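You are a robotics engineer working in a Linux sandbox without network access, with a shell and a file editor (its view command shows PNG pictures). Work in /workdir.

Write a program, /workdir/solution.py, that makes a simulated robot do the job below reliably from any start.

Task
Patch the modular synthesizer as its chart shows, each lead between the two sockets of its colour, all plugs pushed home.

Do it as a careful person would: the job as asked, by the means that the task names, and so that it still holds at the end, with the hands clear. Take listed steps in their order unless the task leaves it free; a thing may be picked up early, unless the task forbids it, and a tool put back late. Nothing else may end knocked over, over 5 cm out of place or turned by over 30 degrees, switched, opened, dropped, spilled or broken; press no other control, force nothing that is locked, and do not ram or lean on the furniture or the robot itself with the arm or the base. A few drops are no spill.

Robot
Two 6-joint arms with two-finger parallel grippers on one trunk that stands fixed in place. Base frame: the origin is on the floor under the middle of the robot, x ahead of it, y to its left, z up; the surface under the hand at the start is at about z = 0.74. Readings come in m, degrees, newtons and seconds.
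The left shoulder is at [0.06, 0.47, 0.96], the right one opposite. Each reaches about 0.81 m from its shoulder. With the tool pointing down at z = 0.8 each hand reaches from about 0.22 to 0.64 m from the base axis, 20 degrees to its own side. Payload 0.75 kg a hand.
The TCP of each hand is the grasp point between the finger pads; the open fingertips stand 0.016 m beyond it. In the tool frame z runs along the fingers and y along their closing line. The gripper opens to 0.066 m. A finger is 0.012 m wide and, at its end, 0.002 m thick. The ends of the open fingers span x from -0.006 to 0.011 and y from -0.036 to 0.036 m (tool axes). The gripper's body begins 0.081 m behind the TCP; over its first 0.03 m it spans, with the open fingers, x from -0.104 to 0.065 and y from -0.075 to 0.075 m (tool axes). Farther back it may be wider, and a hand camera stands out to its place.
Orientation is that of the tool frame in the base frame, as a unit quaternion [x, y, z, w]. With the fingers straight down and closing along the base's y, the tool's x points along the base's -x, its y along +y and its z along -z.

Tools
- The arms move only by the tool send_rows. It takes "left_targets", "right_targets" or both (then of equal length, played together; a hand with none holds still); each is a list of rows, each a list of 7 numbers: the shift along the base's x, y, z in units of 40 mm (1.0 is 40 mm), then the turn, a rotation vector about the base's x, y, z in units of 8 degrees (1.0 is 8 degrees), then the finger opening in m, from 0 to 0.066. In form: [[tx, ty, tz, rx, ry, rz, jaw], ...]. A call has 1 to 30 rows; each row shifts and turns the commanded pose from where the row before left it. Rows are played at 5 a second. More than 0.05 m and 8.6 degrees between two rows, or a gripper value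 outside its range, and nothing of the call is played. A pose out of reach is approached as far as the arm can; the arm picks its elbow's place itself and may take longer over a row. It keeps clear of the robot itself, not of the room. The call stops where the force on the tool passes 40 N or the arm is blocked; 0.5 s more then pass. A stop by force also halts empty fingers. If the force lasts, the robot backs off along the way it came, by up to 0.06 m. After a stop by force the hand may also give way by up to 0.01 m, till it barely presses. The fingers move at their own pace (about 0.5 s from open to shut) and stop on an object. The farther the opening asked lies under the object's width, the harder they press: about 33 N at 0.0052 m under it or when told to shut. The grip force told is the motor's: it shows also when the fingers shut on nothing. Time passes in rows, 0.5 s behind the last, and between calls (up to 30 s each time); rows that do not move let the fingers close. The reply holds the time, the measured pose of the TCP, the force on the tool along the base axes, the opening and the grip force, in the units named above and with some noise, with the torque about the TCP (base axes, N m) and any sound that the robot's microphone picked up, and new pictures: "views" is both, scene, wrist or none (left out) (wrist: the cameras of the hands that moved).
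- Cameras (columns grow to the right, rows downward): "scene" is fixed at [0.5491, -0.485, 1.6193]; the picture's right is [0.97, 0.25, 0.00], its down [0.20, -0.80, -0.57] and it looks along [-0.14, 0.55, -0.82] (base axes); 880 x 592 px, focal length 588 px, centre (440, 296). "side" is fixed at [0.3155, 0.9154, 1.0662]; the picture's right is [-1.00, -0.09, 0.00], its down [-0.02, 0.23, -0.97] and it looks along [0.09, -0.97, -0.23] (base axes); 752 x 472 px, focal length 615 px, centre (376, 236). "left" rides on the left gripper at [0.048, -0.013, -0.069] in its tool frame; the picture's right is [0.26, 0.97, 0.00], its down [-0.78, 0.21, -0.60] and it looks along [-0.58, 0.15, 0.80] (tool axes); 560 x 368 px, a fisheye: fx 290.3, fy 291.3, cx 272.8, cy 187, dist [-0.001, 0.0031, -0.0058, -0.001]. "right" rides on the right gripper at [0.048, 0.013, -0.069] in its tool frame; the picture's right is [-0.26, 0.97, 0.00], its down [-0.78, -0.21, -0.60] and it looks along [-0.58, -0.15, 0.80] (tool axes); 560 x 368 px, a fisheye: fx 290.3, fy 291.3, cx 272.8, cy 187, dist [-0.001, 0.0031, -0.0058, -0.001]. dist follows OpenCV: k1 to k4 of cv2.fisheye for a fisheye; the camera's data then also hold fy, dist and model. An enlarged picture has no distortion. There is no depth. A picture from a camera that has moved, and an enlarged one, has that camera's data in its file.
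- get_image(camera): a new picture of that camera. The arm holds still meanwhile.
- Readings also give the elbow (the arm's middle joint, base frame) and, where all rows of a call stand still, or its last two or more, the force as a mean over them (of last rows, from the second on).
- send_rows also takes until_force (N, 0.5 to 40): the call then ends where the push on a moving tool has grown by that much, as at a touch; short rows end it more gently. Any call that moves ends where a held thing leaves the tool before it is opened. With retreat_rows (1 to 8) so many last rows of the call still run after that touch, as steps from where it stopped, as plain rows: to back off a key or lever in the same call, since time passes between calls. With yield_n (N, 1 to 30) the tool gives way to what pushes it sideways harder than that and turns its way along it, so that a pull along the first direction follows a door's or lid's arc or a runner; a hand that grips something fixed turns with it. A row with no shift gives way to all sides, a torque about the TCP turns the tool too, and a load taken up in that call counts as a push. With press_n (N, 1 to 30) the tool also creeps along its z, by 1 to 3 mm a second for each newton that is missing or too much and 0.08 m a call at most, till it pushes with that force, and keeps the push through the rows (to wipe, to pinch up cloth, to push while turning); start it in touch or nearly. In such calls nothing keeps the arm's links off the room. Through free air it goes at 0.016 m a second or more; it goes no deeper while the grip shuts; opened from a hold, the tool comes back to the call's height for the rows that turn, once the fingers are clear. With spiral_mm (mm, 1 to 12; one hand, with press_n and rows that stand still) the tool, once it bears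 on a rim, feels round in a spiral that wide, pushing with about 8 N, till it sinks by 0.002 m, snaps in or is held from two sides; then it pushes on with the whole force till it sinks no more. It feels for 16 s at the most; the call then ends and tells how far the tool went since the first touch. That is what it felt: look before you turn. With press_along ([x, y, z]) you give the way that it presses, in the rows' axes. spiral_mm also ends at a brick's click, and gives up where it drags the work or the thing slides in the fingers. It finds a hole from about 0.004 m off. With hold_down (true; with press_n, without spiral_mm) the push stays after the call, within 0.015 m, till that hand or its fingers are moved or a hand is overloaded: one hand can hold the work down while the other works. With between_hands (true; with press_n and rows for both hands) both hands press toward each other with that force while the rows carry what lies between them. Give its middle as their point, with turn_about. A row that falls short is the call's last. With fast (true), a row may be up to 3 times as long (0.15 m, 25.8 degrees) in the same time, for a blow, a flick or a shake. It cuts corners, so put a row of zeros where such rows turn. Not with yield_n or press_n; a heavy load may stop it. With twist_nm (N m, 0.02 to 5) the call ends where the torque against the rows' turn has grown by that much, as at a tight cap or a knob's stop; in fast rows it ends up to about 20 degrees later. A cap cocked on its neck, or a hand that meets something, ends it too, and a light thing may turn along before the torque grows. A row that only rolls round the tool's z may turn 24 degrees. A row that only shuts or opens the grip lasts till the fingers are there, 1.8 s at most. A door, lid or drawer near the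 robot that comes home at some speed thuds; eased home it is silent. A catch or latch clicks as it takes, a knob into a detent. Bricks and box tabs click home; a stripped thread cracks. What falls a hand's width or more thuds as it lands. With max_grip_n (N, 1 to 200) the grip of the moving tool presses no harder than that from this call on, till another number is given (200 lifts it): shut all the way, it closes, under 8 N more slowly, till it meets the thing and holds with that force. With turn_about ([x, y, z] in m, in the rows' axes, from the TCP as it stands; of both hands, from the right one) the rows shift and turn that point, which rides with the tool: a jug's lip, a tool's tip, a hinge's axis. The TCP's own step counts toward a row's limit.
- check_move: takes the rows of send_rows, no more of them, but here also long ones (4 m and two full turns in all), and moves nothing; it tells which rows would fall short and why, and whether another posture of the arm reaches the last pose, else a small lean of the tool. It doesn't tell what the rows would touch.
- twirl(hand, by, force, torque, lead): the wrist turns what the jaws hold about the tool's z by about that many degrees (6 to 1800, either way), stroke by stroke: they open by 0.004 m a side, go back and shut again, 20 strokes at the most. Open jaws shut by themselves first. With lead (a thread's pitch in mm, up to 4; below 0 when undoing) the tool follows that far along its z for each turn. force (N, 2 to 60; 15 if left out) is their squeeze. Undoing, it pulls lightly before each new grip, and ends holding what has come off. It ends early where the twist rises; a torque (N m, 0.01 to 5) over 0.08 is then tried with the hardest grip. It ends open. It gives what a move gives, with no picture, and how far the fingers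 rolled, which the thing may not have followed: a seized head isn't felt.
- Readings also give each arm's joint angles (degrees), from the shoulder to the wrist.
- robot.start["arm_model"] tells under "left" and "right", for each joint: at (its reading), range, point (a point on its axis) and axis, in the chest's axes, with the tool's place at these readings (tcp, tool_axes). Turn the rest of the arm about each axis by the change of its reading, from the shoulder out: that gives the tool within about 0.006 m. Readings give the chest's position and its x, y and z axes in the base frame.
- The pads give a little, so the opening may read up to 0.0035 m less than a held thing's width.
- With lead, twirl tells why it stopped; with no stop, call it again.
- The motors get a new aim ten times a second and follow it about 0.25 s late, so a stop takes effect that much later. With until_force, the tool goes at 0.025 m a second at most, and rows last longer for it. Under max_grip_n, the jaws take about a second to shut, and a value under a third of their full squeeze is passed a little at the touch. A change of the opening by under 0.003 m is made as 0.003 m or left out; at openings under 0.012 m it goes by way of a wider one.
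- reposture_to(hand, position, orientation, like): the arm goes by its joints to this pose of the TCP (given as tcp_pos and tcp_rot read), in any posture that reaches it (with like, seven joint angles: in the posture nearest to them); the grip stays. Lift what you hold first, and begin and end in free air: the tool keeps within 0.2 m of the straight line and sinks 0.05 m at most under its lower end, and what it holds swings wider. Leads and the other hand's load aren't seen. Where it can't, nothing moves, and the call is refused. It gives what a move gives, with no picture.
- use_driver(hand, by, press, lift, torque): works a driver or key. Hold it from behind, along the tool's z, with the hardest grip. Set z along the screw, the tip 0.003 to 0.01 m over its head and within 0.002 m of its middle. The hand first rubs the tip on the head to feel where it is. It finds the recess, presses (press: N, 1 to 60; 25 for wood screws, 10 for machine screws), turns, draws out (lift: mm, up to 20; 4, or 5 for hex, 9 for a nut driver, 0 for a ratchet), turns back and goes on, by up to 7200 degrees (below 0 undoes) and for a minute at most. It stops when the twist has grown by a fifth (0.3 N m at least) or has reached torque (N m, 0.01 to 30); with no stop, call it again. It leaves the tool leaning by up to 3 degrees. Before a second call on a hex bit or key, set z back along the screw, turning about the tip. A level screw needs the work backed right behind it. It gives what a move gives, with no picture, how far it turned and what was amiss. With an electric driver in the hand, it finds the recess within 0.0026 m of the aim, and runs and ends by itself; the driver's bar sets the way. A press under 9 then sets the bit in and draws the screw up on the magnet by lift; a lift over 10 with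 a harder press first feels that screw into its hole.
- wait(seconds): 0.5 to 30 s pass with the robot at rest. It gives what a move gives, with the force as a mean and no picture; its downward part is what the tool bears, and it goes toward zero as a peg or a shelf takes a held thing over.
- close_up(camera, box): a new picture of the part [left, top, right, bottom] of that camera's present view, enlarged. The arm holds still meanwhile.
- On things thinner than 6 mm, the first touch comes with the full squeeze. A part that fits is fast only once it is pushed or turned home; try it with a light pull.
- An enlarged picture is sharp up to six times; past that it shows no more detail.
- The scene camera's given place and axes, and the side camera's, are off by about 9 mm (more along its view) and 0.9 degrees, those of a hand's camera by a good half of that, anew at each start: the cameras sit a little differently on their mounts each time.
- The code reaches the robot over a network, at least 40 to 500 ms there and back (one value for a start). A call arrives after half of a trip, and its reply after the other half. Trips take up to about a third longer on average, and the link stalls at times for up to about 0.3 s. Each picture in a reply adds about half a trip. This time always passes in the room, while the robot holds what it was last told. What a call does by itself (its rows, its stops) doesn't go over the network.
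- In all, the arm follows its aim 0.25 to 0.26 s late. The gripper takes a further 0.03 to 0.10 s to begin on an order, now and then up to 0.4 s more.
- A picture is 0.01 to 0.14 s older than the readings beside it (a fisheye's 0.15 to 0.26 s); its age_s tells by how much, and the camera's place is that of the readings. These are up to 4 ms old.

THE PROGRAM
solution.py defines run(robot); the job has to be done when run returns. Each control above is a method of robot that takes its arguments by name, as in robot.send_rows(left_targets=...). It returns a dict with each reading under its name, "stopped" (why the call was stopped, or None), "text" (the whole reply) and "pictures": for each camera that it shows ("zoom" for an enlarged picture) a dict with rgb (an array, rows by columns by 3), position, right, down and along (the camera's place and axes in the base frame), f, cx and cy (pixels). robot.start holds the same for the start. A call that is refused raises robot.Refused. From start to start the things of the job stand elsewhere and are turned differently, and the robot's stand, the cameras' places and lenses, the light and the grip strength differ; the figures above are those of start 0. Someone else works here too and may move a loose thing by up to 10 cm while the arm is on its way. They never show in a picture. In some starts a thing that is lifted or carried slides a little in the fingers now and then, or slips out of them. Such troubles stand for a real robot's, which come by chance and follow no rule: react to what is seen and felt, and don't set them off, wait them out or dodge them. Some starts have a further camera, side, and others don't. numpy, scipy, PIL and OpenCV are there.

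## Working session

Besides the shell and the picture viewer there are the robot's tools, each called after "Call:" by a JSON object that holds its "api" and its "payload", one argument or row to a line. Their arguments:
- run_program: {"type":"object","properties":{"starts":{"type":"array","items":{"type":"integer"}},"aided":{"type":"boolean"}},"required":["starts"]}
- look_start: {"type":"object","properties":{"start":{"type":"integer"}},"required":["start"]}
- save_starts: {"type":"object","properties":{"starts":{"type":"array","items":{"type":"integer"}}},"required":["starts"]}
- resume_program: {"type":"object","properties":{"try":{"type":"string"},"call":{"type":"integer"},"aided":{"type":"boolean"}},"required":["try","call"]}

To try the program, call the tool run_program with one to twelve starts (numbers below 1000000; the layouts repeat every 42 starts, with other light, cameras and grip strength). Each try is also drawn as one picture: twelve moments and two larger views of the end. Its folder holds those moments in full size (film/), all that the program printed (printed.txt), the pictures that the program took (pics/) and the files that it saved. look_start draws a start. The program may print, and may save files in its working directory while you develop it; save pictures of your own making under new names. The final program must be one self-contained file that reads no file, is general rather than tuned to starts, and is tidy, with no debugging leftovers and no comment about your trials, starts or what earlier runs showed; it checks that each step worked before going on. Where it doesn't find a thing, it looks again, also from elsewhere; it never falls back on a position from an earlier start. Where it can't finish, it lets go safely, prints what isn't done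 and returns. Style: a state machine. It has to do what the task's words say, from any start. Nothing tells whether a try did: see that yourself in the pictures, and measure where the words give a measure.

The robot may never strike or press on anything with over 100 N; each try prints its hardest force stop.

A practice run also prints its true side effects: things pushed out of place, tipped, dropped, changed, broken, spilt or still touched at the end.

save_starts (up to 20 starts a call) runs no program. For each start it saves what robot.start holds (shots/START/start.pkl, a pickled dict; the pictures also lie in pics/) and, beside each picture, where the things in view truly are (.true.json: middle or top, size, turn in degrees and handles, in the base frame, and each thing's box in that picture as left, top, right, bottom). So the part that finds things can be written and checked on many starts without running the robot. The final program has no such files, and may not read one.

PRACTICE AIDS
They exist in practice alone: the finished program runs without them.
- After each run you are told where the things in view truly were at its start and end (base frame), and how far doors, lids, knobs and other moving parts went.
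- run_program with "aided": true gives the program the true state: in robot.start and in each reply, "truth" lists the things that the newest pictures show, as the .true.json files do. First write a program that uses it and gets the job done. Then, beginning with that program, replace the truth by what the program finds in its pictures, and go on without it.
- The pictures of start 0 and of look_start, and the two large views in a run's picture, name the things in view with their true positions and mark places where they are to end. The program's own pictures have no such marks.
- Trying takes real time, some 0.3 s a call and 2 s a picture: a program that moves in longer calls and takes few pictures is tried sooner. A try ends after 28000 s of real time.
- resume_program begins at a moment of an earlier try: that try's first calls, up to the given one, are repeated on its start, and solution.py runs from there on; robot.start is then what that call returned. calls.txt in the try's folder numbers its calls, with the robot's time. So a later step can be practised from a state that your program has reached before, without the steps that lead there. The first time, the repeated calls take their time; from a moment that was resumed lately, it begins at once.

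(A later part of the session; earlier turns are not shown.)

```bash
cd /workdir && cat src/e_sight.py src/f_plug.py
```

```text
# Finger shape in the tool frame; widths and thickness grow with the distance from the tip.
FINGER_X, FINGER_TIP = 0.003, 0.016
FINGER_HALF, FINGER_FLARE = 0.005, 0.218
FINGER_THICK, FINGER_WEDGE, FINGER_SPLAY = 0.0013, 0.413, 0.042


def behind_fingers(hand, eye, points, margin=0.0008):
    """Which of the points the hand's own fingers hide from the eye."""
    start, ends = hand.pose.local(eye), hand.pose.local(points)
    half, inner = FINGER_HALF + FINGER_FLARE * FINGER_TIP + margin, hand.width / 2
    hidden = np.zeros(ends.shape[:-1], bool)
    for side in (1, -1):
        normals = np.array([(0, -side, 0), (0, side, FINGER_WEDGE), (1, 0, FINGER_FLARE), (-1, 0, FINGER_FLARE), (0, 0, 1)])
        limits = vec(margin - inner, inner + FINGER_THICK + FINGER_WEDGE * FINGER_TIP + margin,
                     half + FINGER_X, half - FINGER_X, FINGER_TIP + margin)
        rates = (ends - start) @ normals.T + 1e-12
        crossings = (limits - normals @ start) / rates
        enter = np.where(rates < 0, crossings, 0).max(-1)
        hidden |= enter < np.minimum(np.where(rates > 0, crossings, 1).min(-1), 0.985)
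    return hidden


class Edges:
    """The edges in a picture, and the means to lay a model's outline on them."""

    def __init__(self, camera):
        self.camera = camera
        image = cv2.GaussianBlur(np.sqrt(camera.rgb.astype(np.float32) + 6), (0, 0), 0.9)
        slope = (cv2.Sobel(image, -1, 1, 0) + 1j * cv2.Sobel(image, -1, 0, 1)) / 8
        square = (slope ** 2).mean(2)
        self.squares = cv2.GaussianBlur(np.dstack([square.real, square.imag]).astype(np.float32), (0, 0), 0.7)
        self.grain = max(0.02, 1.5 * float(np.median(np.sqrt(length(self.squares)))))

    def pull(self, axes, points, tangents, shown, pivot, stiffness, so_far, reach):
        """One step that lays outlines on their likeliest edges within `reach` pixels, and each point's support.

        The step is a shift and a turn about the pivot, in the given axes; the outlines may be many.
        """
        uv = self.camera.project(points)
        along = self.camera.project(points + 1e-4 * tangents) - uv
        normal = unit(along[..., ::-1] * (1, -1))
        steps = np.arange(-reach - 1, reach + 2)
        squares = pixels_at(self.squares, uv[..., None, :] + normal[..., None, :] * steps[:, None])
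        doubled = np.stack([normal[..., 0] ** 2 - normal[..., 1] ** 2, 2 * normal[..., 0] * normal[..., 1]], -1)
        strength = np.sqrt(over(3 * (squares * doubled[..., None, :]).sum(-1) - 2 * length(squares)))
        before, middle, after = strength[..., :-2], strength[..., 1:-1], strength[..., 2:]
        places = steps[1:-1] + np.clip(0.5 * (before - after) / np.minimum(before - 2 * middle + after, -1e-6), -0.5, 0.5)
        weights = ((middle > before) & (middle >= after) & np.asarray(shown)[..., None]) * over(1 - self.grain / (middle + 1e-9)) ** 2
        axes = axes.T[:, None, None]
        motions = np.concatenate([np.broadcast_to(axes, (3, *points.shape)), np.cross(axes, points - pivot[..., None, :])])
        effects = np.moveaxis(((self.camera.project(points + 1e-5 * motions) - uv) * normal).sum(-1), 0, -1) / 1e-5
        step = np.zeros_like(so_far)
        for spread in np.maximum(np.geomspace(reach / 2, reach / 5, 3), 0.8):
            odds = weights * np.exp(-0.5 * ((places - effects @ step[..., None]) / spread) ** 2)
            total = odds.sum(-1) + 1e-9
            tug = np.swapaxes(effects * (total / (total + 0.15))[..., None], -1, -2) / (4 * spread ** 2)
            aims = (odds * places).sum(-1) / total
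            step = np.linalg.solve(tug @ effects + stiffness, tug @ aims[..., None] - stiffness @ so_far[..., None])[..., 0]
        return step, odds.max(-1)


def nudged(pose, step, pivot):
    """A pose shifted, and turned about a pivot, by a step in its own axes."""
    centre = Pose(pivot, pose.R)
    return centre @ Pose(step[..., :3], turn(step[..., 3:])) @ centre.inverse() @ pose


def finger_outline(opening):
    """Points on the outline of both fingertips as the hand's camera sees them, with outward directions."""
    def corner(side, edge, back, outer):
        thickness = FINGER_THICK + FINGER_WEDGE * back if outer else FINGER_SPLAY * back
        return vec(FINGER_X + edge * (FINGER_HALF + FINGER_FLARE * back),
                   side * (opening / 2 + thickness), FINGER_TIP - back)

    points, normals = [], []
    for side in (1, -1):
        for a, b, normal, count in (((1, 0, 0), (-1, 0, 0), (0, -side, 0), 6), ((-1, 0, 0), (-1, 0.025, 0), (0, -side, 0), 12),
                                    ((1, 0, 1), (1, 0.025, 1), (0.7, 0, 0.7), 14), ((1, 0, 0), (1, 0, 1), (0.7, 0, 0.7), 2)):
            parts = (np.arange(count)[:, None] + 0.5) / count
            points.extend(corner(side, *a) * (1 - parts) + corner(side, *b) * parts)
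            normals += [normal] * count
    return np.array(points), np.array(normals, float)


def camera_offset(views):
    """How far a hand's camera truly sits from its given place (tool frame), and how well that fits.

    Each view is a picture of the dark fingertips against the table, with the tool's pose and opening.
    """
    images = [np.log(cv2.GaussianBlur(camera.rgb.max(2).astype(np.float32), (0, 0), 0.8) + 15) for camera, _, _ in views]
    shift = np.zeros(3)
    for span, count, across in ((0.018, 25, 0.0012), (0.002, 9, 0.0005), (0.0008, 9, 0.0003), (0.0003, 7, 0.0002)):
        shifts = shift + np.array(list(itertools.product(np.linspace(-span, span, count), repeat=3)))
        merits = 0
        for image, (camera, pose, opening) in zip(images, views):
            points, normals = finger_outline(opening)
            outside, inside = (camera.sample(image, pose.world(points + k * across * normals - shifts[:, None]))
                               for k in (1, -1))
            merits = merits + np.clip(outside - inside, -0.8, 0.8).mean(1) / len(views)
        shift = shifts[merits.argmax()]
    return shift, merits.max()
# A plug's frame has its origin at the front of the barrel and its z toward the tip of the pin.
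PIN_LENGTH, PIN_RADIUS, TIP_RADIUS = 0.030, 0.00315, 0.00175
BARREL_LENGTH, BARREL_RADIUS = 0.030, 0.007
CONE_LENGTH, CONE_RADII, CORD_RADIUS = 0.010, (0.0045, 0.003), 0.0022
PLUG_BACK = BARREL_LENGTH + CONE_LENGTH
MAP_STEP, STENCIL_HALF = 0.001, 46
SEEN, GLIMPSED, FAINT = 0.45, 0.3, 0.08  # merits from which a fitted plug is believed: anywhere, near a guess, in a socket

TABLE_RGB = vec(118, 140, 112)
PALETTE = {"red": (190, 50, 40), "orange": (225, 120, 35), "yellow": (216, 190, 60), "pink": (230, 140, 165),
           "purple": (119, 70, 146), "blue": (52, 93, 160), "white": (234, 224, 203)}


def chroma(rgb):
    """Colour as a complex number: its angle is the hue, its size the saturation."""
    r, g, b = np.moveaxis(np.asarray(rgb, np.float32), -1, 0)
    return ((r - g) + 1j * ((r + g) / 2 - b)) / (r + g + b + 12)


def likeness(rgb, colour):
    """From 0 to 1, how much each white-balanced pixel looks like the plastic of that colour."""
    seen, wanted, light = chroma(rgb), chroma(PALETTE[colour]), rgb.max(-1)
    if colour == "white":
        return (ramp(np.abs(seen - wanted), 0.065, 0.03) * ramp(light, 40, 110)).astype(np.float32)
    ratio = seen / wanted
    hue = ramp(np.abs(np.angle(ratio, deg=True)), *((19, 9) if colour in ("red", "orange", "yellow") else (36, 20)))
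    saturation = ramp(np.abs(ratio), 0.3, 0.6) * ramp(np.abs(ratio), 2.5, 1.9)
    return (hue * saturation * ramp(light, 18, 45)).astype(np.float32)


def plug_pose(origin, axis, across=(0.6, 0.8, 0.01)):
    """A plug's frame with its y as near to `across` as the axis allows."""
    x = unit(np.cross(across, axis))
    return Pose(origin, np.c_[x, np.cross(unit(axis), x), unit(axis)])


def outline_table():
    """Where a plug can show edges: rows of place along it, radius, taper, and angle round it or side of a flank."""
    taper = (CONE_RADII[0] - CONE_RADII[1]) / CONE_LENGTH
    flanks = [(s, PIN_RADIUS, 0) for s in np.linspace(0.002, PIN_LENGTH - 0.003, 10)]
    flanks += [(-s, BARREL_RADIUS, 0) for s in np.linspace(0.001, BARREL_LENGTH - 0.002, 13)]
    flanks += [(-BARREL_LENGTH - s, CONE_RADII[0] - taper * s, taper) for s in np.linspace(0.002, CONE_LENGTH - 0.001, 4)]
    rims = [(s, radius, 0, math.tau * (k + 0.5) / count) for s, radius, count in
            ((PIN_LENGTH, TIP_RADIUS, 8), (0, BARREL_RADIUS, 22), (0.0004 - BARREL_LENGTH, BARREL_RADIUS - 0.0003, 22)) for k in range(count)]
    table = np.array([(*flank, side) for flank in flanks for side in (1, -1)] + rims)
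    return *table.T, np.arange(len(table)) < 2 * len(flanks)


OUTLINE = outline_table()


def plug_outline(plugs, eye):
    """Points on the edges of plugs as seen from the eye, the edges' directions, and which points the plug does not hide."""
    s, radius, taper, angle, flank = OUTLINE
    height = ((eye - plugs.p) * plugs.z).sum(-1, keepdims=True)
    facing = eye - plugs.p - height * plugs.z
    distance = length(facing)[..., None]
    axes = np.stack([facing / distance, np.cross(plugs.z, facing / distance), plugs.z], -2)
    angle = np.where(flank, angle * np.arccos(np.clip((radius + taper * (height - s)) / distance, -0.9, 0.9)), angle)
    cos, sin = np.cos(angle), np.sin(angle)
    x, y = radius * cos, radius * sin
    tangents = np.stack([np.where(flank, taper * cos, -sin), np.where(flank, taper * sin, cos), flank + 0 * x], -1)
    nearest = (x * (x - distance) + y * y) / ((x - distance) ** 2 + y * y)
    shown = np.ones(x.shape, bool)
    for ends, girth in (((0, PIN_LENGTH - 0.002), PIN_RADIUS), ((0.001 - BARREL_LENGTH, 0), BARREL_RADIUS),
                        ((-PLUG_BACK - 0.01, -BARREL_LENGTH), CONE_RADII[1]), ((0, PIN_LENGTH), TIP_RADIUS)):
        enter, leave = np.sort([np.clip((end - s) / (height - s + 1e-9), 0, 1) for end in ends], axis=0)
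        t = np.clip(nearest, enter, leave)
        shown &= (leave - enter < 1e-4) | (np.hypot(x + t * (distance - x), y - t * y) > girth - 0.00005)
    return plugs.p[..., None, :] + np.stack([x, y, s + 0 * x], -1) @ axes, tangents @ axes, shown


def plug_stencil(plug, eye, plane):
    """How a plug shows on a map of that plane: its colour (sum 1) against its surroundings (sum -1), and its edges' directions."""
    def cells(points):
        start, ends = plane.local(eye), plane.local(points)
        return (start + (ends - start) * start[2] / (start[2] - ends[..., 2:]))[..., :2] / MAP_STEP + STENCIL_HALF

    def shape(*rims):
        corners = cells(plug.world([radius * compass(angle) + s * UP for s, radius in rims for angle in range(0, 360, 30)]))
        hull = cv2.convexHull(np.round(8 * corners[:, ::-1]).astype(np.int32))
        return cv2.fillConvexPoly(np.zeros((2 * STENCIL_HALF + 1,) * 2, np.float32), hull, 1, shift=3)

    barrel = shape((0, BARREL_RADIUS - 0.001), (-BARREL_LENGTH, BARREL_RADIUS - 0.001))
    cord = shape((-BARREL_LENGTH, CONE_RADII[0]), (-PLUG_BACK - 0.006, CORD_RADIUS))
    rest = 1 - cv2.dilate(np.maximum(barrel, cord), np.ones((3, 3)))
    around = shape((0.004, BARREL_RADIUS + 0.004), (-PLUG_BACK, BARREL_RADIUS + 0.003)) * rest
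    pin = shape((0, PIN_RADIUS - 0.001), (PIN_LENGTH, PIN_RADIUS - 0.001)) * rest
    colour = sum(weight * mask / (mask.sum() + 1) for weight, mask in ((0.8, barrel), (0.2, cord), (-0.65, around), (-0.35, pin)))
    points, tangents, shown = plug_outline(plug, eye)
    places, along = cells(points[shown]), cells(points[shown] + 1e-4 * tangents[shown]) - cells(points[shown])
    edges = np.zeros(colour.shape, np.complex64)
    np.add.at(edges, tuple(np.clip(np.round(places).astype(int), 0, 2 * STENCIL_HALF).T), -(unit(along) @ (1, 1j)) ** 2 / 65)
    return np.dstack([colour, edges.real, edges.imag]).astype(np.float32)


class Sight:
    """A picture from a hand's camera, prepared for finding plugs of one colour."""

    def __init__(self, camera, hand, colour, other=None, floor=0.0):
        self.camera, self.hand, self.other, self.floor, self.eye = camera, hand, other, floor, camera.pose.p
        self.colour, self.rgb = colour, cv2.GaussianBlur(camera.rgb.astype(np.float32) * hand.gains, (0, 0), 0.8)
        self.like = likeness(self.rgb, colour)
        self.edges = Edges(camera)

    def visible(self, points):
        shown = self.camera.sees(points) & (points[..., 2] > self.floor) & ~behind_fingers(self.hand, self.eye, points)
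        return shown & ~behind_fingers(self.other, self.eye, points, 0.002) if self.other else shown

    def evidence(self, points):
        """Above zero where the colour shows, below where it does not, zero where the view is blocked."""
        return ((self.camera.sample(self.like, points) - 0.4) * self.visible(points)).astype(np.float32)

    def clutter(self, points, ignored=None):
        """From 0 to 1, how much leads of other colours show at the points."""
        rgb = self.camera.sample(self.rgb, points)
        return np.max([likeness(rgb, colour) for colour in PALETTE if colour not in (self.colour, ignored)], axis=0)

    def map_of(self, plane, reach):
        """The points of a plane within reach of its origin, and the colour and edge directions there and a stencil beyond."""
        points = plane_points(plane, *[reach + STENCIL_HALF * MAP_STEP] * 2, MAP_STEP)
        uv, shown = self.camera.project(points), self.visible(points)
        blur = 0.5 * MAP_STEP * self.camera.focal[0] / norm(plane.p - self.eye)
        image = pixels_at(cv2.GaussianBlur(np.sqrt(self.rgb + 6), (0, 0), blur), uv)
        squares = (((cv2.Sobel(image, -1, 0, 1) + 1j * cv2.Sobel(image, -1, 1, 0)) / 8) ** 2).mean(2)
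        edges = squares / (np.abs(squares) + 0.03) * cv2.erode(shown.astype(np.uint8), np.ones((3, 3)))
        layers = np.dstack([(pixels_at(self.like, uv) - 0.4) * shown, edges.real, edges.imag]).astype(np.float32)
        return points[STENCIL_HALF:-STENCIL_HALF, STENCIL_HALF:-STENCIL_HALF], layers

    def search(self, guess, reach, depth, swing):
        """Rough poses of plugs near a guess, best first: `reach` across the view, `depth` along it, `swing` in degrees."""
        middle = guess.ahead(-BARREL_LENGTH / 2).p
        plane, found = plug_pose(middle, middle - self.eye, guess.z), []
        angles = np.linspace(-swing, swing, 1 + 2 * math.ceil(swing / 5))
        plugs = [Pose(middle, turn(math.radians(angle) * plane.z) @ guess.R).ahead(BARREL_LENGTH / 2) for angle in angles]
        stencils = [plug_stencil(plug, self.eye, plane) for plug in plugs]
        span = math.log(1 + depth / norm(middle - self.eye))
        for scale in np.linspace(-span, span, 1 + 2 * math.ceil(span / 0.11)):
            layer = Pose(self.eye + math.exp(scale) * (middle - self.eye), plane.R)
            points, layers = self.map_of(layer, reach)
            stray = 0.1 * np.sum((points - layer.p) ** 2, -1) / reach ** 2 + 0.04 * (scale / span) ** 2
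            for angle, plug, stencil in zip(angles, plugs, stencils):
                merit = cv2.matchTemplate(layers, stencil, cv2.TM_CCORR) - stray - 0.04 * (angle / swing) ** 2
                spot = points[np.unravel_index(merit.argmax(), merit.shape)]
                found.append((merit.max(), Pose(spot, turn_onto(plane.z, unit(spot - self.eye)) @ plug.R).ahead(BARREL_LENGTH / 2)))
        poses = []
        for _, plug in sorted(found, key=lambda entry: -entry[0]):
            if len(poses) < 10 and sum(norm(np.cross(plug.p - other.p, unit(other.p - self.eye))) < 0.008 for other in poses) < 4:
                poses.append(plug)
        return poses

    def settle(self, guess, sigma, starts=()):
        """The plug whose outline lies best on the picture's edges, and its merit from about 0 to 1.

        `sigma` tells how far it may be from the guess: along the plug's x, y, z, and in degrees about its x and y.
        """
        sigma, middle = np.r_[sigma[:3], np.radians(sigma[3:]), 1e-3], guess.ahead(-BARREL_LENGTH / 2)
        seeds = [np.r_[middle.local(start.ahead(-BARREL_LENGTH / 2).p), rotvec_of(turn_onto(UP, start.z @ guess.R))]
                 for start in starts or [guess]]
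        scatter = np.minimum(sigma, vec(0.002, 0.002, 0.002, 0.2, 0.2, 0) if starts else sigma)
        steps = np.vstack([seeds, np.resize(seeds, (40, 6)) + CHANCE.normal(size=(40, 6)) * scatter])
        pixels_per_metre = self.camera.focal[0] / norm(middle.p - self.eye)
        for reach, keep in ((0.0025, 60), (0.0015, 16), (0.001, 8), (0.0006, 5), (0.0005, 1)):
            plugs = nudged(guess, steps, middle.p)
            points, tangents, shown = plug_outline(plugs, self.eye)
            shown &= self.visible(points)
            step, support = self.edges.pull(guess.R, points, tangents, shown, plugs.ahead(-BARREL_LENGTH / 2).p,
                                            np.diag(sigma ** -2), steps, max(3, round(reach * pixels_per_metre)))
            merits = (support - 0.2 * shown).sum(1) / 60 + 0.5 * self.colouring(plugs)
            steps = steps + step
            order = np.argsort(0.01 * ((steps / sigma) ** 2).sum(1) - merits)[:keep]
            steps, merit = steps[order], float(merits[order[0]])
        return nudged(guess, steps[0], middle.p), merit

    def colouring(self, plugs):
        """How well the colour fills the barrels of plugs, and stops beside them and at their pins; from about 0 to 1."""
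        across = unit(np.cross(plugs.z, plugs.p - self.eye))
        inside = [(s, side) for s in np.linspace(-0.027, -0.003, 5) for side in (-0.0045, 0, 0.0045)]
        beside = [(s, side) for s in (-0.024, -0.015, -0.006) for side in (-0.0095, 0.0095)]
        pin = [(s, side) for s in (0.008, 0.015, 0.022) for side in (-0.0015, 0.0015)]
        return sum(weight * self.evidence(plugs.p[..., None, :] + np.array(spots) @ np.stack([plugs.z, across], -2)).mean(-1)
                   for weight, spots in ((1, inside), (-0.6, beside), (-0.4, pin)))

    def cord_behind(self, plug):
        """From -1 to 1, how much more the colour shows behind a plug than beyond the tip of its pin."""
        behind, beyond = (self.evidence(plug.ahead(np.linspace(*span, 6)).p).mean() for span in ((-0.06, -0.04), (0.034, 0.046)))
        return behind - beyond

    def find(self, guess, reach, depth=0.02, swing=20):
        """The likeliest plug near a guess, and its merit."""
        spread = max(reach, depth) / 2
        plug, merit = self.settle(guess, vec(spread, spread, spread, swing / 2, swing / 2), self.search(guess, reach, depth, swing))
        shaded = self.colour == "white" and self.clutter(plug.ahead(np.linspace(-0.027, -0.003, 6)).p).mean() < 0.2
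        return plug, merit * (shaded or self.colouring(plug) > 0.05)

    def lying(self, height):
        """All plugs that lie at about this height with their merits, best first."""
        plane, found = Pose(self.eye + self.camera.pose.z * (height - self.eye[2]) / self.camera.pose.z[2], np.eye(3)), []
        points, layers = self.map_of(plane, 0.24)
        points, layers = points[::2, ::2], cv2.pyrDown(layers)
        plugs = [plug_pose(plane.p, compass(angle), compass(angle + 90)).ahead(BARREL_LENGTH / 2) for angle in range(0, 360, 8)]
        merits = np.array([cv2.matchTemplate(layers, 4 * cv2.pyrDown(plug_stencil(plug, plane.p + UP, plane)), cv2.TM_CCORR)
                           for plug in plugs])
        best = merits.max(0)
        tops = np.argwhere((best > 0.45) & (best == cv2.dilate(best, np.ones((9, 9)))))
        for i, j in sorted(tops, key=lambda top: -best[tuple(top)])[:6]:
            axis = plugs[merits[:, i, j].argmax()].z
            roughs = [plug_pose(points[i, j], way * axis, np.cross(UP, axis)).ahead(BARREL_LENGTH / 2) for way in (1, -1)]
            plug, merit = max((self.settle(rough, vec(0.004, 0.004, 0.004, 10, 4), [rough]) for rough in roughs),
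                              key=lambda fit: fit[1] + 0.3 * self.cord_behind(fit[0]))
            if merit > SEEN and all(norm(plug.p - other.p) > 0.012 for other, _ in found):
                found.append((plug, merit))
        return sorted(found, key=lambda entry: -entry[1])


def white_balance(rgb):
    """Gains that give the green table top, which fills much of the picture, its known colour."""
    pixels = rgb[::4, ::4].reshape(-1, 3).astype(np.float32)
    table = pixels[(np.abs(chroma(pixels) - chroma(TABLE_RGB)) < 0.06) & (pixels[:, 1] > 70)]
    return (TABLE_RGB / np.median(table, axis=0) if len(table) > 500 else np.ones(3)).astype(np.float32)
```

```bash
cd /workdir && cat src/g_panel.py src/g_sheet.py src/h_room.py
```

```text
# The panel's frame has its origin on the middle socket, x toward the knobs and z up.
TABLE_Z, PANEL_Z = 0.74, 0.816
COLUMN_PITCH, ROW_PITCH, RING_RADIUS, HOLE_RADIUS = 0.055, 0.05284, 0.008, 0.0037
SOCKETS = {(column, row): vec((1 - row) * ROW_PITCH, (2 - column) * COLUMN_PITCH, 0)
           for column in range(5) for row in range(3)}


def gray_of(camera):
    return cv2.cvtColor(camera.rgb, cv2.COLOR_RGB2GRAY)


def ring_response(gray, step):
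    """How much each spot of a top view looks like the middle of a bright socket ring on the dark panel."""
    n = int(0.0115 / step)
    rows, columns = np.mgrid[-n:n + 1, -n:n + 1] * step
    radius, angle = np.hypot(rows, columns), np.arctan2(rows, columns)
    light, contrasts = np.log(gray.astype(np.float32) + 12), []
    for k in range(6):
        sector = np.cos(angle - k * math.pi / 3) > 0.8
        ring, around = (((radius > low) & (radius < high) & sector).astype(np.float32)
                        for low, high in ((0.0045, 0.0076), (0.0086, 0.0114)))
        contrasts.append(cv2.filter2D(light, -1, ring / ring.sum() - around / around.sum()))
    return np.clip(np.mean(contrasts, 0) - np.std(contrasts, 0), 0, 1)


def summit(values):
    """The position, finer than a cell, and the height of a map's top; no height where it lies on the border."""
    i, j = np.unravel_index(values.argmax(), values.shape)
    if not (0 < i < values.shape[0] - 1 and 0 < j < values.shape[1] - 1):
        return vec(i, j), 0.0
    fine = [0.5 * (a - c) / min(a - 2 * b + c, -1e-9) for a, b, c in (values[i - 1:i + 2, j], values[i, j - 1:j + 2])]
    return vec(i, j) + fine, float(values[i, j])


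def solve_pose(camera, pose, points, pixels, sway=0.03, lean=0.1):
    """The pose near a guess that puts its points on the pixels, and each point's miss in pixels."""
    def moved(x):
        return Pose(pose.p + x[:3], turn(x[3:]) @ pose.R)

    def misses(x):
        return np.r_[(camera.project(moved(x).world(points)) - pixels).ravel(), x[:3] / sway, x[3:] / lean]

    best = least_squares(misses, np.zeros(6), loss="soft_l1", x_scale=[1e-3] * 3 + [1e-2] * 3)
    return moved(best.x), np.linalg.norm(best.fun[:-6].reshape(-1, 2), axis=1)


def find_rings(camera):
    """The panel's pose from a picture of all its sockets, and how many rings bear it out."""
    gray, step = gray_of(camera), 0.001
    points = plane_points(Pose((0.43, 0, PANEL_Z), np.eye(3)), 0.25, 0.4, step)
    votes = cv2.dilate(ring_response(camera.sample(gray, points), step), np.ones((9, 9)))
    votes, points = np.pad(np.minimum(votes, 0.45)[::3, ::3], 60), points[::3, ::3]
    grid, (height, width), best = np.array(list(SOCKETS.values())), points.shape[:2], -1
    for yaw, scale in itertools.product(np.radians(np.arange(-44, 45, 2)), np.linspace(0.92, 1.08, 5)):
        cells = 60 + np.round(grid @ rot_z(yaw).T * scale / (3 * step)).astype(int)
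        tally = sum(votes[i:i + height, j:j + width] for i, j, _ in cells)
        if tally.max() > best:
            best, middle = tally.max(), points[np.unravel_index(tally.argmax(), tally.shape)]
            pose = Pose(camera.pose.p + (middle - camera.pose.p) / scale, rot_z(yaw))
    return fit_rings(camera, pose, grid, (0.012, 0.005, 0.003))


def fit_rings(camera, pose, sockets, reaches, least=6, lean=0.1):
    """The panel's pose near a guess, from the rings of these sockets, and how many of them bear it out."""
    gray = gray_of(camera)
    for reach in reaches:
        found, pixels = [], []
        for socket in sockets:
            patch = plane_points(Pose(pose.world(socket), pose.R), reach + 0.012, reach + 0.012, 0.0005)
            place, strength = summit(ring_response(camera.sample(gray, patch), 0.0005)[24:-24, 24:-24])
            if strength > 0.12:
                found.append(socket)
                pixels.append(camera.project(pose.world(socket + np.r_[place * 0.0005 - reach, 0])))
        if len(found) < least:
            return pose, 0
        pose, misses = solve_pose(camera, pose, np.array(found), np.array(pixels), lean=lean)
    return pose, int((misses < 2).sum())


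def behind_plug(plug, eye, points):
    """Which of the points a plug hides from the eye."""
    centres = plug.ahead(np.linspace(PIN_LENGTH, -PLUG_BACK, 18)).p - eye
    radii = np.where(np.arange(18) < 7, PIN_RADIUS + 0.001, BARREL_RADIUS + 0.0015)
    return (length(np.cross(unit(points - eye)[:, None], centres)) < radii).any(1)


def trace_rings(sight, panel, sockets, plugs, pivot):
    """The panel's pose from the edges of the rings in a near view, and how many rings' worth of edge bear it out."""
    spokes = np.array([compass(angle) for angle in range(0, 360, 18)])
    rims = np.concatenate([SOCKETS[socket] + radius * spokes for socket in sockets for radius in (RING_RADIUS, HOLE_RADIUS)])
    shown = sight.visible(panel.world(rims))
    for plug in plugs:
        shown &= ~behind_plug(plug, sight.eye, panel.world(rims))
    if shown.sum() < 20:
        return panel, 0.0
    rims, tangents = rims[shown], np.resize(np.cross(UP, spokes), rims.shape)[shown] @ panel.R.T
    sigma, pixels_per_metre = vec(0.005, 0.005, 0.004, 0.012, 0.012, 0.02), sight.camera.focal[0] / norm(pivot - sight.eye)
    steps = np.array([(x, y, 0, 0, 0, 0) for x, y in itertools.product(np.linspace(-0.009, 0.009, 7), repeat=2)])
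    for reach, keep in ((0.002, 6), (0.001, 2), (0.0006, 1)):
        points = nudged(panel, steps, pivot).spread(rims)
        step, support = sight.edges.pull(panel.R, points, tangents, True, pivot, np.diag(sigma ** -2), steps,
                                         max(3, round(reach * pixels_per_metre)))
        order = np.argsort(-support.sum(1))[:keep]
        steps, rings = (steps + step)[order], support[order[0]].sum() / 40
    return nudged(panel, steps[0], pivot), rings


def solve_offsets(views, hands):
    """Find the joints' offsets that make all views of the level panel agree; returns the panel's pose.

    A view holds a hand, its joint readings and the panel's pose in its tool frame.
    """
    spread = np.tile((0.01, 0.015, 0.015, 0.04, 0.04, 0.04), len(hands))

    def panel_at(x):
        return Pose((x[0], x[1], PANEL_Z), rot_z(x[2]))

    def misses(x):
        panel, offsets, found = panel_at(x), x[3:].reshape(-1, 6), [x[3:] / spread]
        for hand, q, seen in views:
            there = hand.arm.forward(q + offsets[hands.index(hand)]) @ seen
            found += [(there.p - panel.p) / 0.0015, rotvec_of(there.R @ panel.R.T) / 0.005]
        return np.concatenate(found)

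    best = least_squares(misses, np.r_[0.43, np.zeros(2 + len(spread))], loss="soft_l1", f_scale=2).x
    for hand, offsets in zip(hands, best[3:].reshape(-1, 6)):
        hand.q, hand.offsets = hand.q + offsets - hand.offsets, offsets
        hand.pose = hand.arm.forward(hand.q)
    return panel_at(best)
# The chart's frame has its origin on the middle dot, x up the sheet and z out of it. Its dots are spaced like the sockets.
CHART_SLOPE, CHART_RISE = math.radians(60.5), 0.0966
CHART_BOX = (-0.111, -0.286, -0.2), (0.195, 0.147, 0)
LEGEND_DOTS = [(0.1315 - 0.0334 * k, -0.156, 0) for k in range(7)]
BLANK_SPOTS = [(x, y, 0) for x in (0.082, 0.104, -0.1) for y in np.linspace(-0.11, 0.11, 5)]
PAPER_RGB = vec(190, 184, 167)


def disc(*radii):
    return np.array([radius * compass(angle) for radius in radii for angle in range(0, 360, 45)])


def find_chart(camera, gains, panel):
    """The chart's pose from its coloured dots and blank paper, and how well they fit (up to about 1)."""
    rgb = cv2.GaussianBlur(camera.rgb.astype(np.float32) * gains, (0, 0), 0.8)
    tint = np.abs(chroma(rgb) - chroma(PAPER_RGB))
    ink = (ramp(tint, 0.06, 0.14) * np.max([likeness(rgb, colour) for colour in PALETTE], axis=0)).astype(np.float32)
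    paper = (ramp(tint, 0.1, 0.05) * ramp(rgb.max(-1), 50, 100)).astype(np.float32)
    dots = np.array([*SOCKETS.values(), *LEGEND_DOTS])

    def poses(rows):
        return Pose(rows[..., :3], rot_z(rows[..., 3]) @ rot_y(-CHART_SLOPE))

    def merits(rows, spots):
        charts = poses(rows)
        return camera.sample(ink, charts.spread(spots)).mean(-1) * camera.sample(paper, charts.spread(np.array(BLANK_SPOTS))).mean(-1)

    places = plane_points(Pose((panel.p[0] + 0.32, panel.p[1] + 0.06, TABLE_Z + CHART_RISE), np.eye(3)), 0.15, 0.22, 0.005).reshape(-1, 3)
    rough = [np.c_[places, np.full(len(places), yaw)] for yaw in np.radians(np.arange(-30, 31, 2.5))]
    best = np.vstack(rough)[np.concatenate([merits(rows, dots) for rows in rough]).argmax()]
    span, spots = vec(0.01, 0.01, 0.008, 0.06), (dots[:, None] + disc(0.004, 0.008)).reshape(-1, 3)
    best, merit, _ = minimise(lambda rows: (-merits(rows, spots), 0 * rows[:, 0]), best - span, best + span, count=300, start=best)
    return poses(best), -merit


def read_dots(camera, chart):
    """The sockets that the chart marks, by colour; each dot is judged against the paper around it."""
    inks, marked = {**PALETTE, "unused": (70, 70, 66)}, {}
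    for socket, spot in SOCKETS.items():
        dot, around = (camera.sample(camera.rgb, chart.world(spot + disc(*radii))) for radii in ((0.001, 0.003), (0.012, 0.015, 0.018)))
        paper = np.median(around[np.argsort(around.sum(1))[10:]], axis=0)
        rgb = np.median(dot, axis=0) * PAPER_RGB / np.maximum(paper, 1)
        miss, colour = min((norm(rgb - ink), colour) for colour, ink in inks.items())
        marked.setdefault(colour if miss < 55 else "unclear", []).append(socket)
    marked.pop("unused", None)
    return marked
CORD_LENGTH, CORD_BEND = 0.25, 0.027
ARCH_HALF, ARCH_HEIGHT = 0.02, 0.135
FINGER_SPHERES, CAMERA_SPHERE = 12, 22


def hand_spheres(name, opening):
    """The gripper as spheres (x, y, z, radius) in the tool frame, the fingers first."""
    spheres = []
    for back, side in itertools.product((0.004, 0.012, 0.022, 0.036, 0.054, 0.075), (1, -1)):
        radius = 0.0045 + 0.22 * back
        spheres.append((FINGER_X, side * (opening / 2 + 0.2 * back), FINGER_TIP - back, radius))
    spheres += [(0, y, -0.1, 0.026) for y in np.linspace(-0.054, 0.054, 5)]
    spheres += [(0, 0, z, 0.038) for z in (-0.135, -0.17, -0.2)]
    spheres += [(-0.087, 0, -0.117, 0.03), (-0.05, 0, -0.125, 0.022), (0.05, -0.013 * SIDE[name], -0.074, 0.019)]
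    return np.array(spheres)


def body(hand, q, opening=None):
    """Gripper, forearm and held plug at these joint angles, as sphere centres in the base frame and radii."""
    elbow, wrist, pose = hand.arm.links(q)
    spheres = hand_spheres(hand.name, hand.width if opening is None else opening)
    centres = spheres[:, :3] @ np.swapaxes(pose.R, -1, -2) + pose.p[..., None, :]
    forearm = elbow[..., None, :] + np.linspace(0, 0.8, 5)[:, None] * (wrist - elbow)[..., None, :]
    return np.concatenate([centres, forearm], -2), np.r_[spheres[:, 3], np.full(5, 0.042)]


def without_fingers(spheres):
    return spheres[0][..., FINGER_SPHERES:, :], spheres[1][FINGER_SPHERES:]


def beads(start, end, count, radius):
    """A row of spheres between two points."""
    return start[..., None, :] + np.linspace(0, 1, count)[:, None] * (end - start)[..., None, :], np.full(count, radius)


def hanging_spot(plug):
    """About where the front of the other plug's barrel hangs when only this one is held."""
    half_bend = np.arccos(np.clip(plug.z[..., 2:], -1, 1)) / 2
    drop = CORD_LENGTH + 0.012 + PLUG_BACK - 2 * CORD_BEND * (1 - np.cos(half_bend))
    return plug.ahead(-PLUG_BACK).p - 2 * CORD_BEND * np.sin(half_bend) * unit(plug.z * (1, 1, 0)) - drop * UP


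def cord_end(plug):
    """The point behind a plug from which its cord can go any way."""
    return plug.ahead(-PLUG_BACK - CORD_BEND).p


def cord_slack(one, another):
    return CORD_LENGTH - 2 * CORD_BEND - length(cord_end(one) - cord_end(another))


def wrapping(plug, far_end):
    """Millimetres by which the cord's far end lies where the cord would double back round a plug held by its barrel."""
    x, y, z = np.moveaxis(((far_end - plug.p)[..., None, :] @ plug.R)[..., 0, :], -1, 0)
    return 1000 * over(np.minimum(z + 0.04, x + 0.04 - 0.6 * np.abs(y)))


def drooping(plug):
    """Faults of a plug from which its lead hangs: if it points down, the cord falls past it and may wind round it."""
    return 30 * over(-0.2 - plug.z[..., 2])


def gap_between(a, b):
    """The least distance between two sets of spheres."""
    squares = (a[0] ** 2).sum(-1)[..., :, None] + (b[0] ** 2).sum(-1)[..., None, :] - 2 * a[0] @ np.swapaxes(b[0], -1, -2)
    return (np.sqrt(over(squares)) - a[1][:, None] - b[1]).min((-1, -2))


def lack(gap, wanted):
    """Millimetres by which a gap falls short."""
    return 1000 * over(wanted - gap)


def fence_gaps(panel, spheres, pairs, half_width, height):
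    """Each sphere's distance to the nearest of upright walls that stand on the panel between pairs of sockets."""
    points = panel.local(spheres[0])
    starts, ends = (np.array([SOCKETS[pair[k]][:2] for pair in pairs]) for k in (0, 1))
    flat, chords = points[..., :2], ends - starts
    ahead, spans = flat @ chords.T - (starts * chords).sum(1), (chords ** 2).sum(1) + 1e-12
    along = np.clip(ahead / spans, 0, 1)
    squares = ((starts ** 2).sum(1) - 2 * flat @ starts.T + along * (along * spans - 2 * ahead)).min(-1) + (flat ** 2).sum(-1)
    return box_gaps(np.stack([np.sqrt(over(squares)) - half_width, points[..., 2] - height], -1)) - spheres[1]


def box_gaps(beyond):
    """Signed distance to a box from how far a point lies beyond its faces along each axis."""
    return length(over(beyond)) - over(-beyond.max(-1))


class Room:
    """What the hands keep clear of: the furniture, the synthesizer, its chart, and the leads that are patched."""

    def __init__(self):
        self.panel = None
        self.chart = None
        self.seated = {}

    def blocks(self):
        """Boxes as (frame, low corner, high corner)."""
        base = Pose(np.zeros(3), np.eye(3))
        blocks = [(base, (-1, -2, 0), (2, 2, TABLE_Z)), (base, (-1, -2, 0), (0.18, 2, 0.835)),
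                  (base, (-1, -0.15, 0), (0.09, 0.15, 2))]
        blocks += [(base, (-0.1, y - 0.06, 0), (0.13, y + 0.06, 1.0)) for y in (0.47, -0.47)]
        if self.panel:
            blocks += [(self.panel, (-0.085, -0.152, -0.1), (0.147, 0.152, 0.003)),
                       (self.panel, (0.08, -0.13, 0), (0.112, 0.13, 0.03))]
        return blocks + ([(self.chart, *CHART_BOX)] if self.chart else [])

    def arches(self):
        """The pairs of sockets over which a cord stands."""
        return [(a, b) for a, b in itertools.combinations(sorted(self.seated), 2) if self.seated[a] == self.seated[b]]

    def gap(self, spheres):
        """The least distance from a set of spheres to the hard things in the room."""
        gaps = []
        for frame, low, high in self.blocks():
            inside = frame.local(spheres[0])
            gaps.append(box_gaps(np.maximum(low - inside, inside - high)) - spheres[1])
        if self.seated:
            gaps.append(fence_gaps(self.panel, spheres, list(zip(self.seated, self.seated)), BARREL_RADIUS, PLUG_BACK))
        return np.min(gaps, axis=(0, -1))

    def hides(self, point, eye):
        """Whether a hard thing lies between the eye and a point."""
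        return self.gap(beads(eye, point + 0.01 * unit(eye - point), 60, 0.0)) < -0.004

    def arch_gap(self, spheres):
        """The least distance from a set of spheres to where the patched cords stand."""
        arches = self.arches()
        return fence_gaps(self.panel, spheres, arches, ARCH_HALF, ARCH_HEIGHT).min(-1) if arches else 1.0

    def faults(self, spheres, margin):
        """Millimetres of missing clearance; cords give way, so those to cords count less."""
        return lack(self.gap(spheres), margin) + 0.3 * lack(self.arch_gap(spheres), margin)


def minimise(cost, low, high, count=600, rounds=6, start=None):
    """Search a box of parameters; cost(rows) gives each row's faults and its dislike. Returns the best row and its faults."""
    low, high = np.array(low, float), np.array(high, float)
    rows = CHANCE.uniform(low, high, (2 * count, len(low)))
    if start is not None:
        rows[0] = start
    for step in range(rounds + 1):
        faults, dislike = cost(rows)
        order = np.argsort(faults + dislike)[:count // 20]
        if step == rounds:
            return rows[order[0]], float(faults[order[0]]), float(dislike[order[0]])
        parents = np.repeat(rows[order], 19, axis=0)
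        rows = np.vstack([rows[order], parents + CHANCE.normal(size=parents.shape) * (high - low) * 0.1 * 0.6 ** step])
        rows = np.clip(rows, low, high)


class Planner:
    """Finds routes that keep the arms off the room and each other, and the lead slack and free."""

    def __init__(self, hands, room):
        self.hands, self.room = hands, room
        self.anchor = None

    def faults(self, postures, moving, margin=0.025, plugs_clear=None):
        """Millimetres of missing clearance for arrays of postures of both hands."""
        bodies = {hand: body(hand, q) for hand, q in postures.items()}
        faults = 2 * lack(gap_between(*bodies.values()), margin + 0.005)
        for hand in moving:
            faults = faults + self.room.faults(bodies[hand], margin)
        plugs = {hand: hand.arm.forward(q) @ hand.held for hand, q in postures.items() if hand.hold}
        for hand, plug in plugs.items():
            shape = beads(plug.ahead(PIN_LENGTH).p, plug.ahead(-PLUG_BACK).p, 3, 0.007)
            other = next(bodies[other] for other in bodies if other is not hand)
            faults = faults + lack(gap_between(shape, other), 0.015)
            if hand in (plugs_clear or moving):
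                faults = faults + self.room.faults(shape, 0.012)
        ends = list(plugs.values()) + ([self.anchor] if self.anchor else [])
        if len(ends) == 2:
            slack = cord_slack(*ends)
            faults = faults + lack(slack, 0.012) + (0.2 * lack(-slack, -0.06) if len(plugs) == 2 else 0)
            faults = faults + sum(0.3 * wrapping(plug, cord_end(end)) for (hand, plug), end in zip(plugs.items(), ends[::-1])
                                  if hand.hold == "barrel")
            cord = beads(*np.broadcast_arrays(*map(cord_end, ends)), 8, 0.002)
        elif plugs:
            cord = beads(cord_end(ends[0]), hanging_spot(ends[0]) - PIN_LENGTH * UP, 10, 0.01)
            faults = faults + 0.5 * self.room.faults(cord, 0.01) + drooping(ends[0])
        else:
            return faults
        for hand, spheres in bodies.items():
            faults = faults + 0.5 * lack(gap_between(cord, without_fingers(spheres) if hand.hold else spheres), 0 if hand.hold else 0.02)
        return faults

    def routes(self, goals):
        """Joint routes for the hands that have goals: curves bent away from whatever is in the way."""
        t = np.linspace(0, 1, 21)[:, None]
        bends = np.c_[t * (1 - t) ** 2, t ** 2 * (1 - t)] * 6.75

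        def curves(rows):
            pulls = rows.reshape(len(rows), len(goals), 2, 6)
            return {hand: hand.q + t * (goal - hand.q) + bends @ pulls[:, k] for k, (hand, goal) in enumerate(goals.items())}

        def cost(rows):
            moving = curves(rows)
            faults = self.faults({hand: moving.get(hand, hand.q) for hand in self.hands}, goals)
            faults = faults + sum(hand.arm.strain(q, margin=8) for hand, q in moving.items())
            excused = np.maximum(faults[:, :1] * (1 - t.T) ** 3, faults[:, -1:] * t.T ** 3)
            return over(faults - excused).max(1) + over(faults - excused).mean(1), 4 * length(rows)

        best = np.zeros(12 * len(goals))
        faults = cost(best[None])[0][0]
        for span, count, enough in ((0.25, 120, 3), (0.5, 120, 4), (0.8, 240, 12)):
            if faults > enough:
                limit = np.tile(vec(1, 1, 1, 1.5, 1.5, 1.5) * span, 2 * len(goals))
                best, faults, _ = minimise(cost, -limit, limit, count=count, rounds=7, start=best)
        return {hand: curve[0] for hand, curve in curves(best[None]).items()}, faults
```

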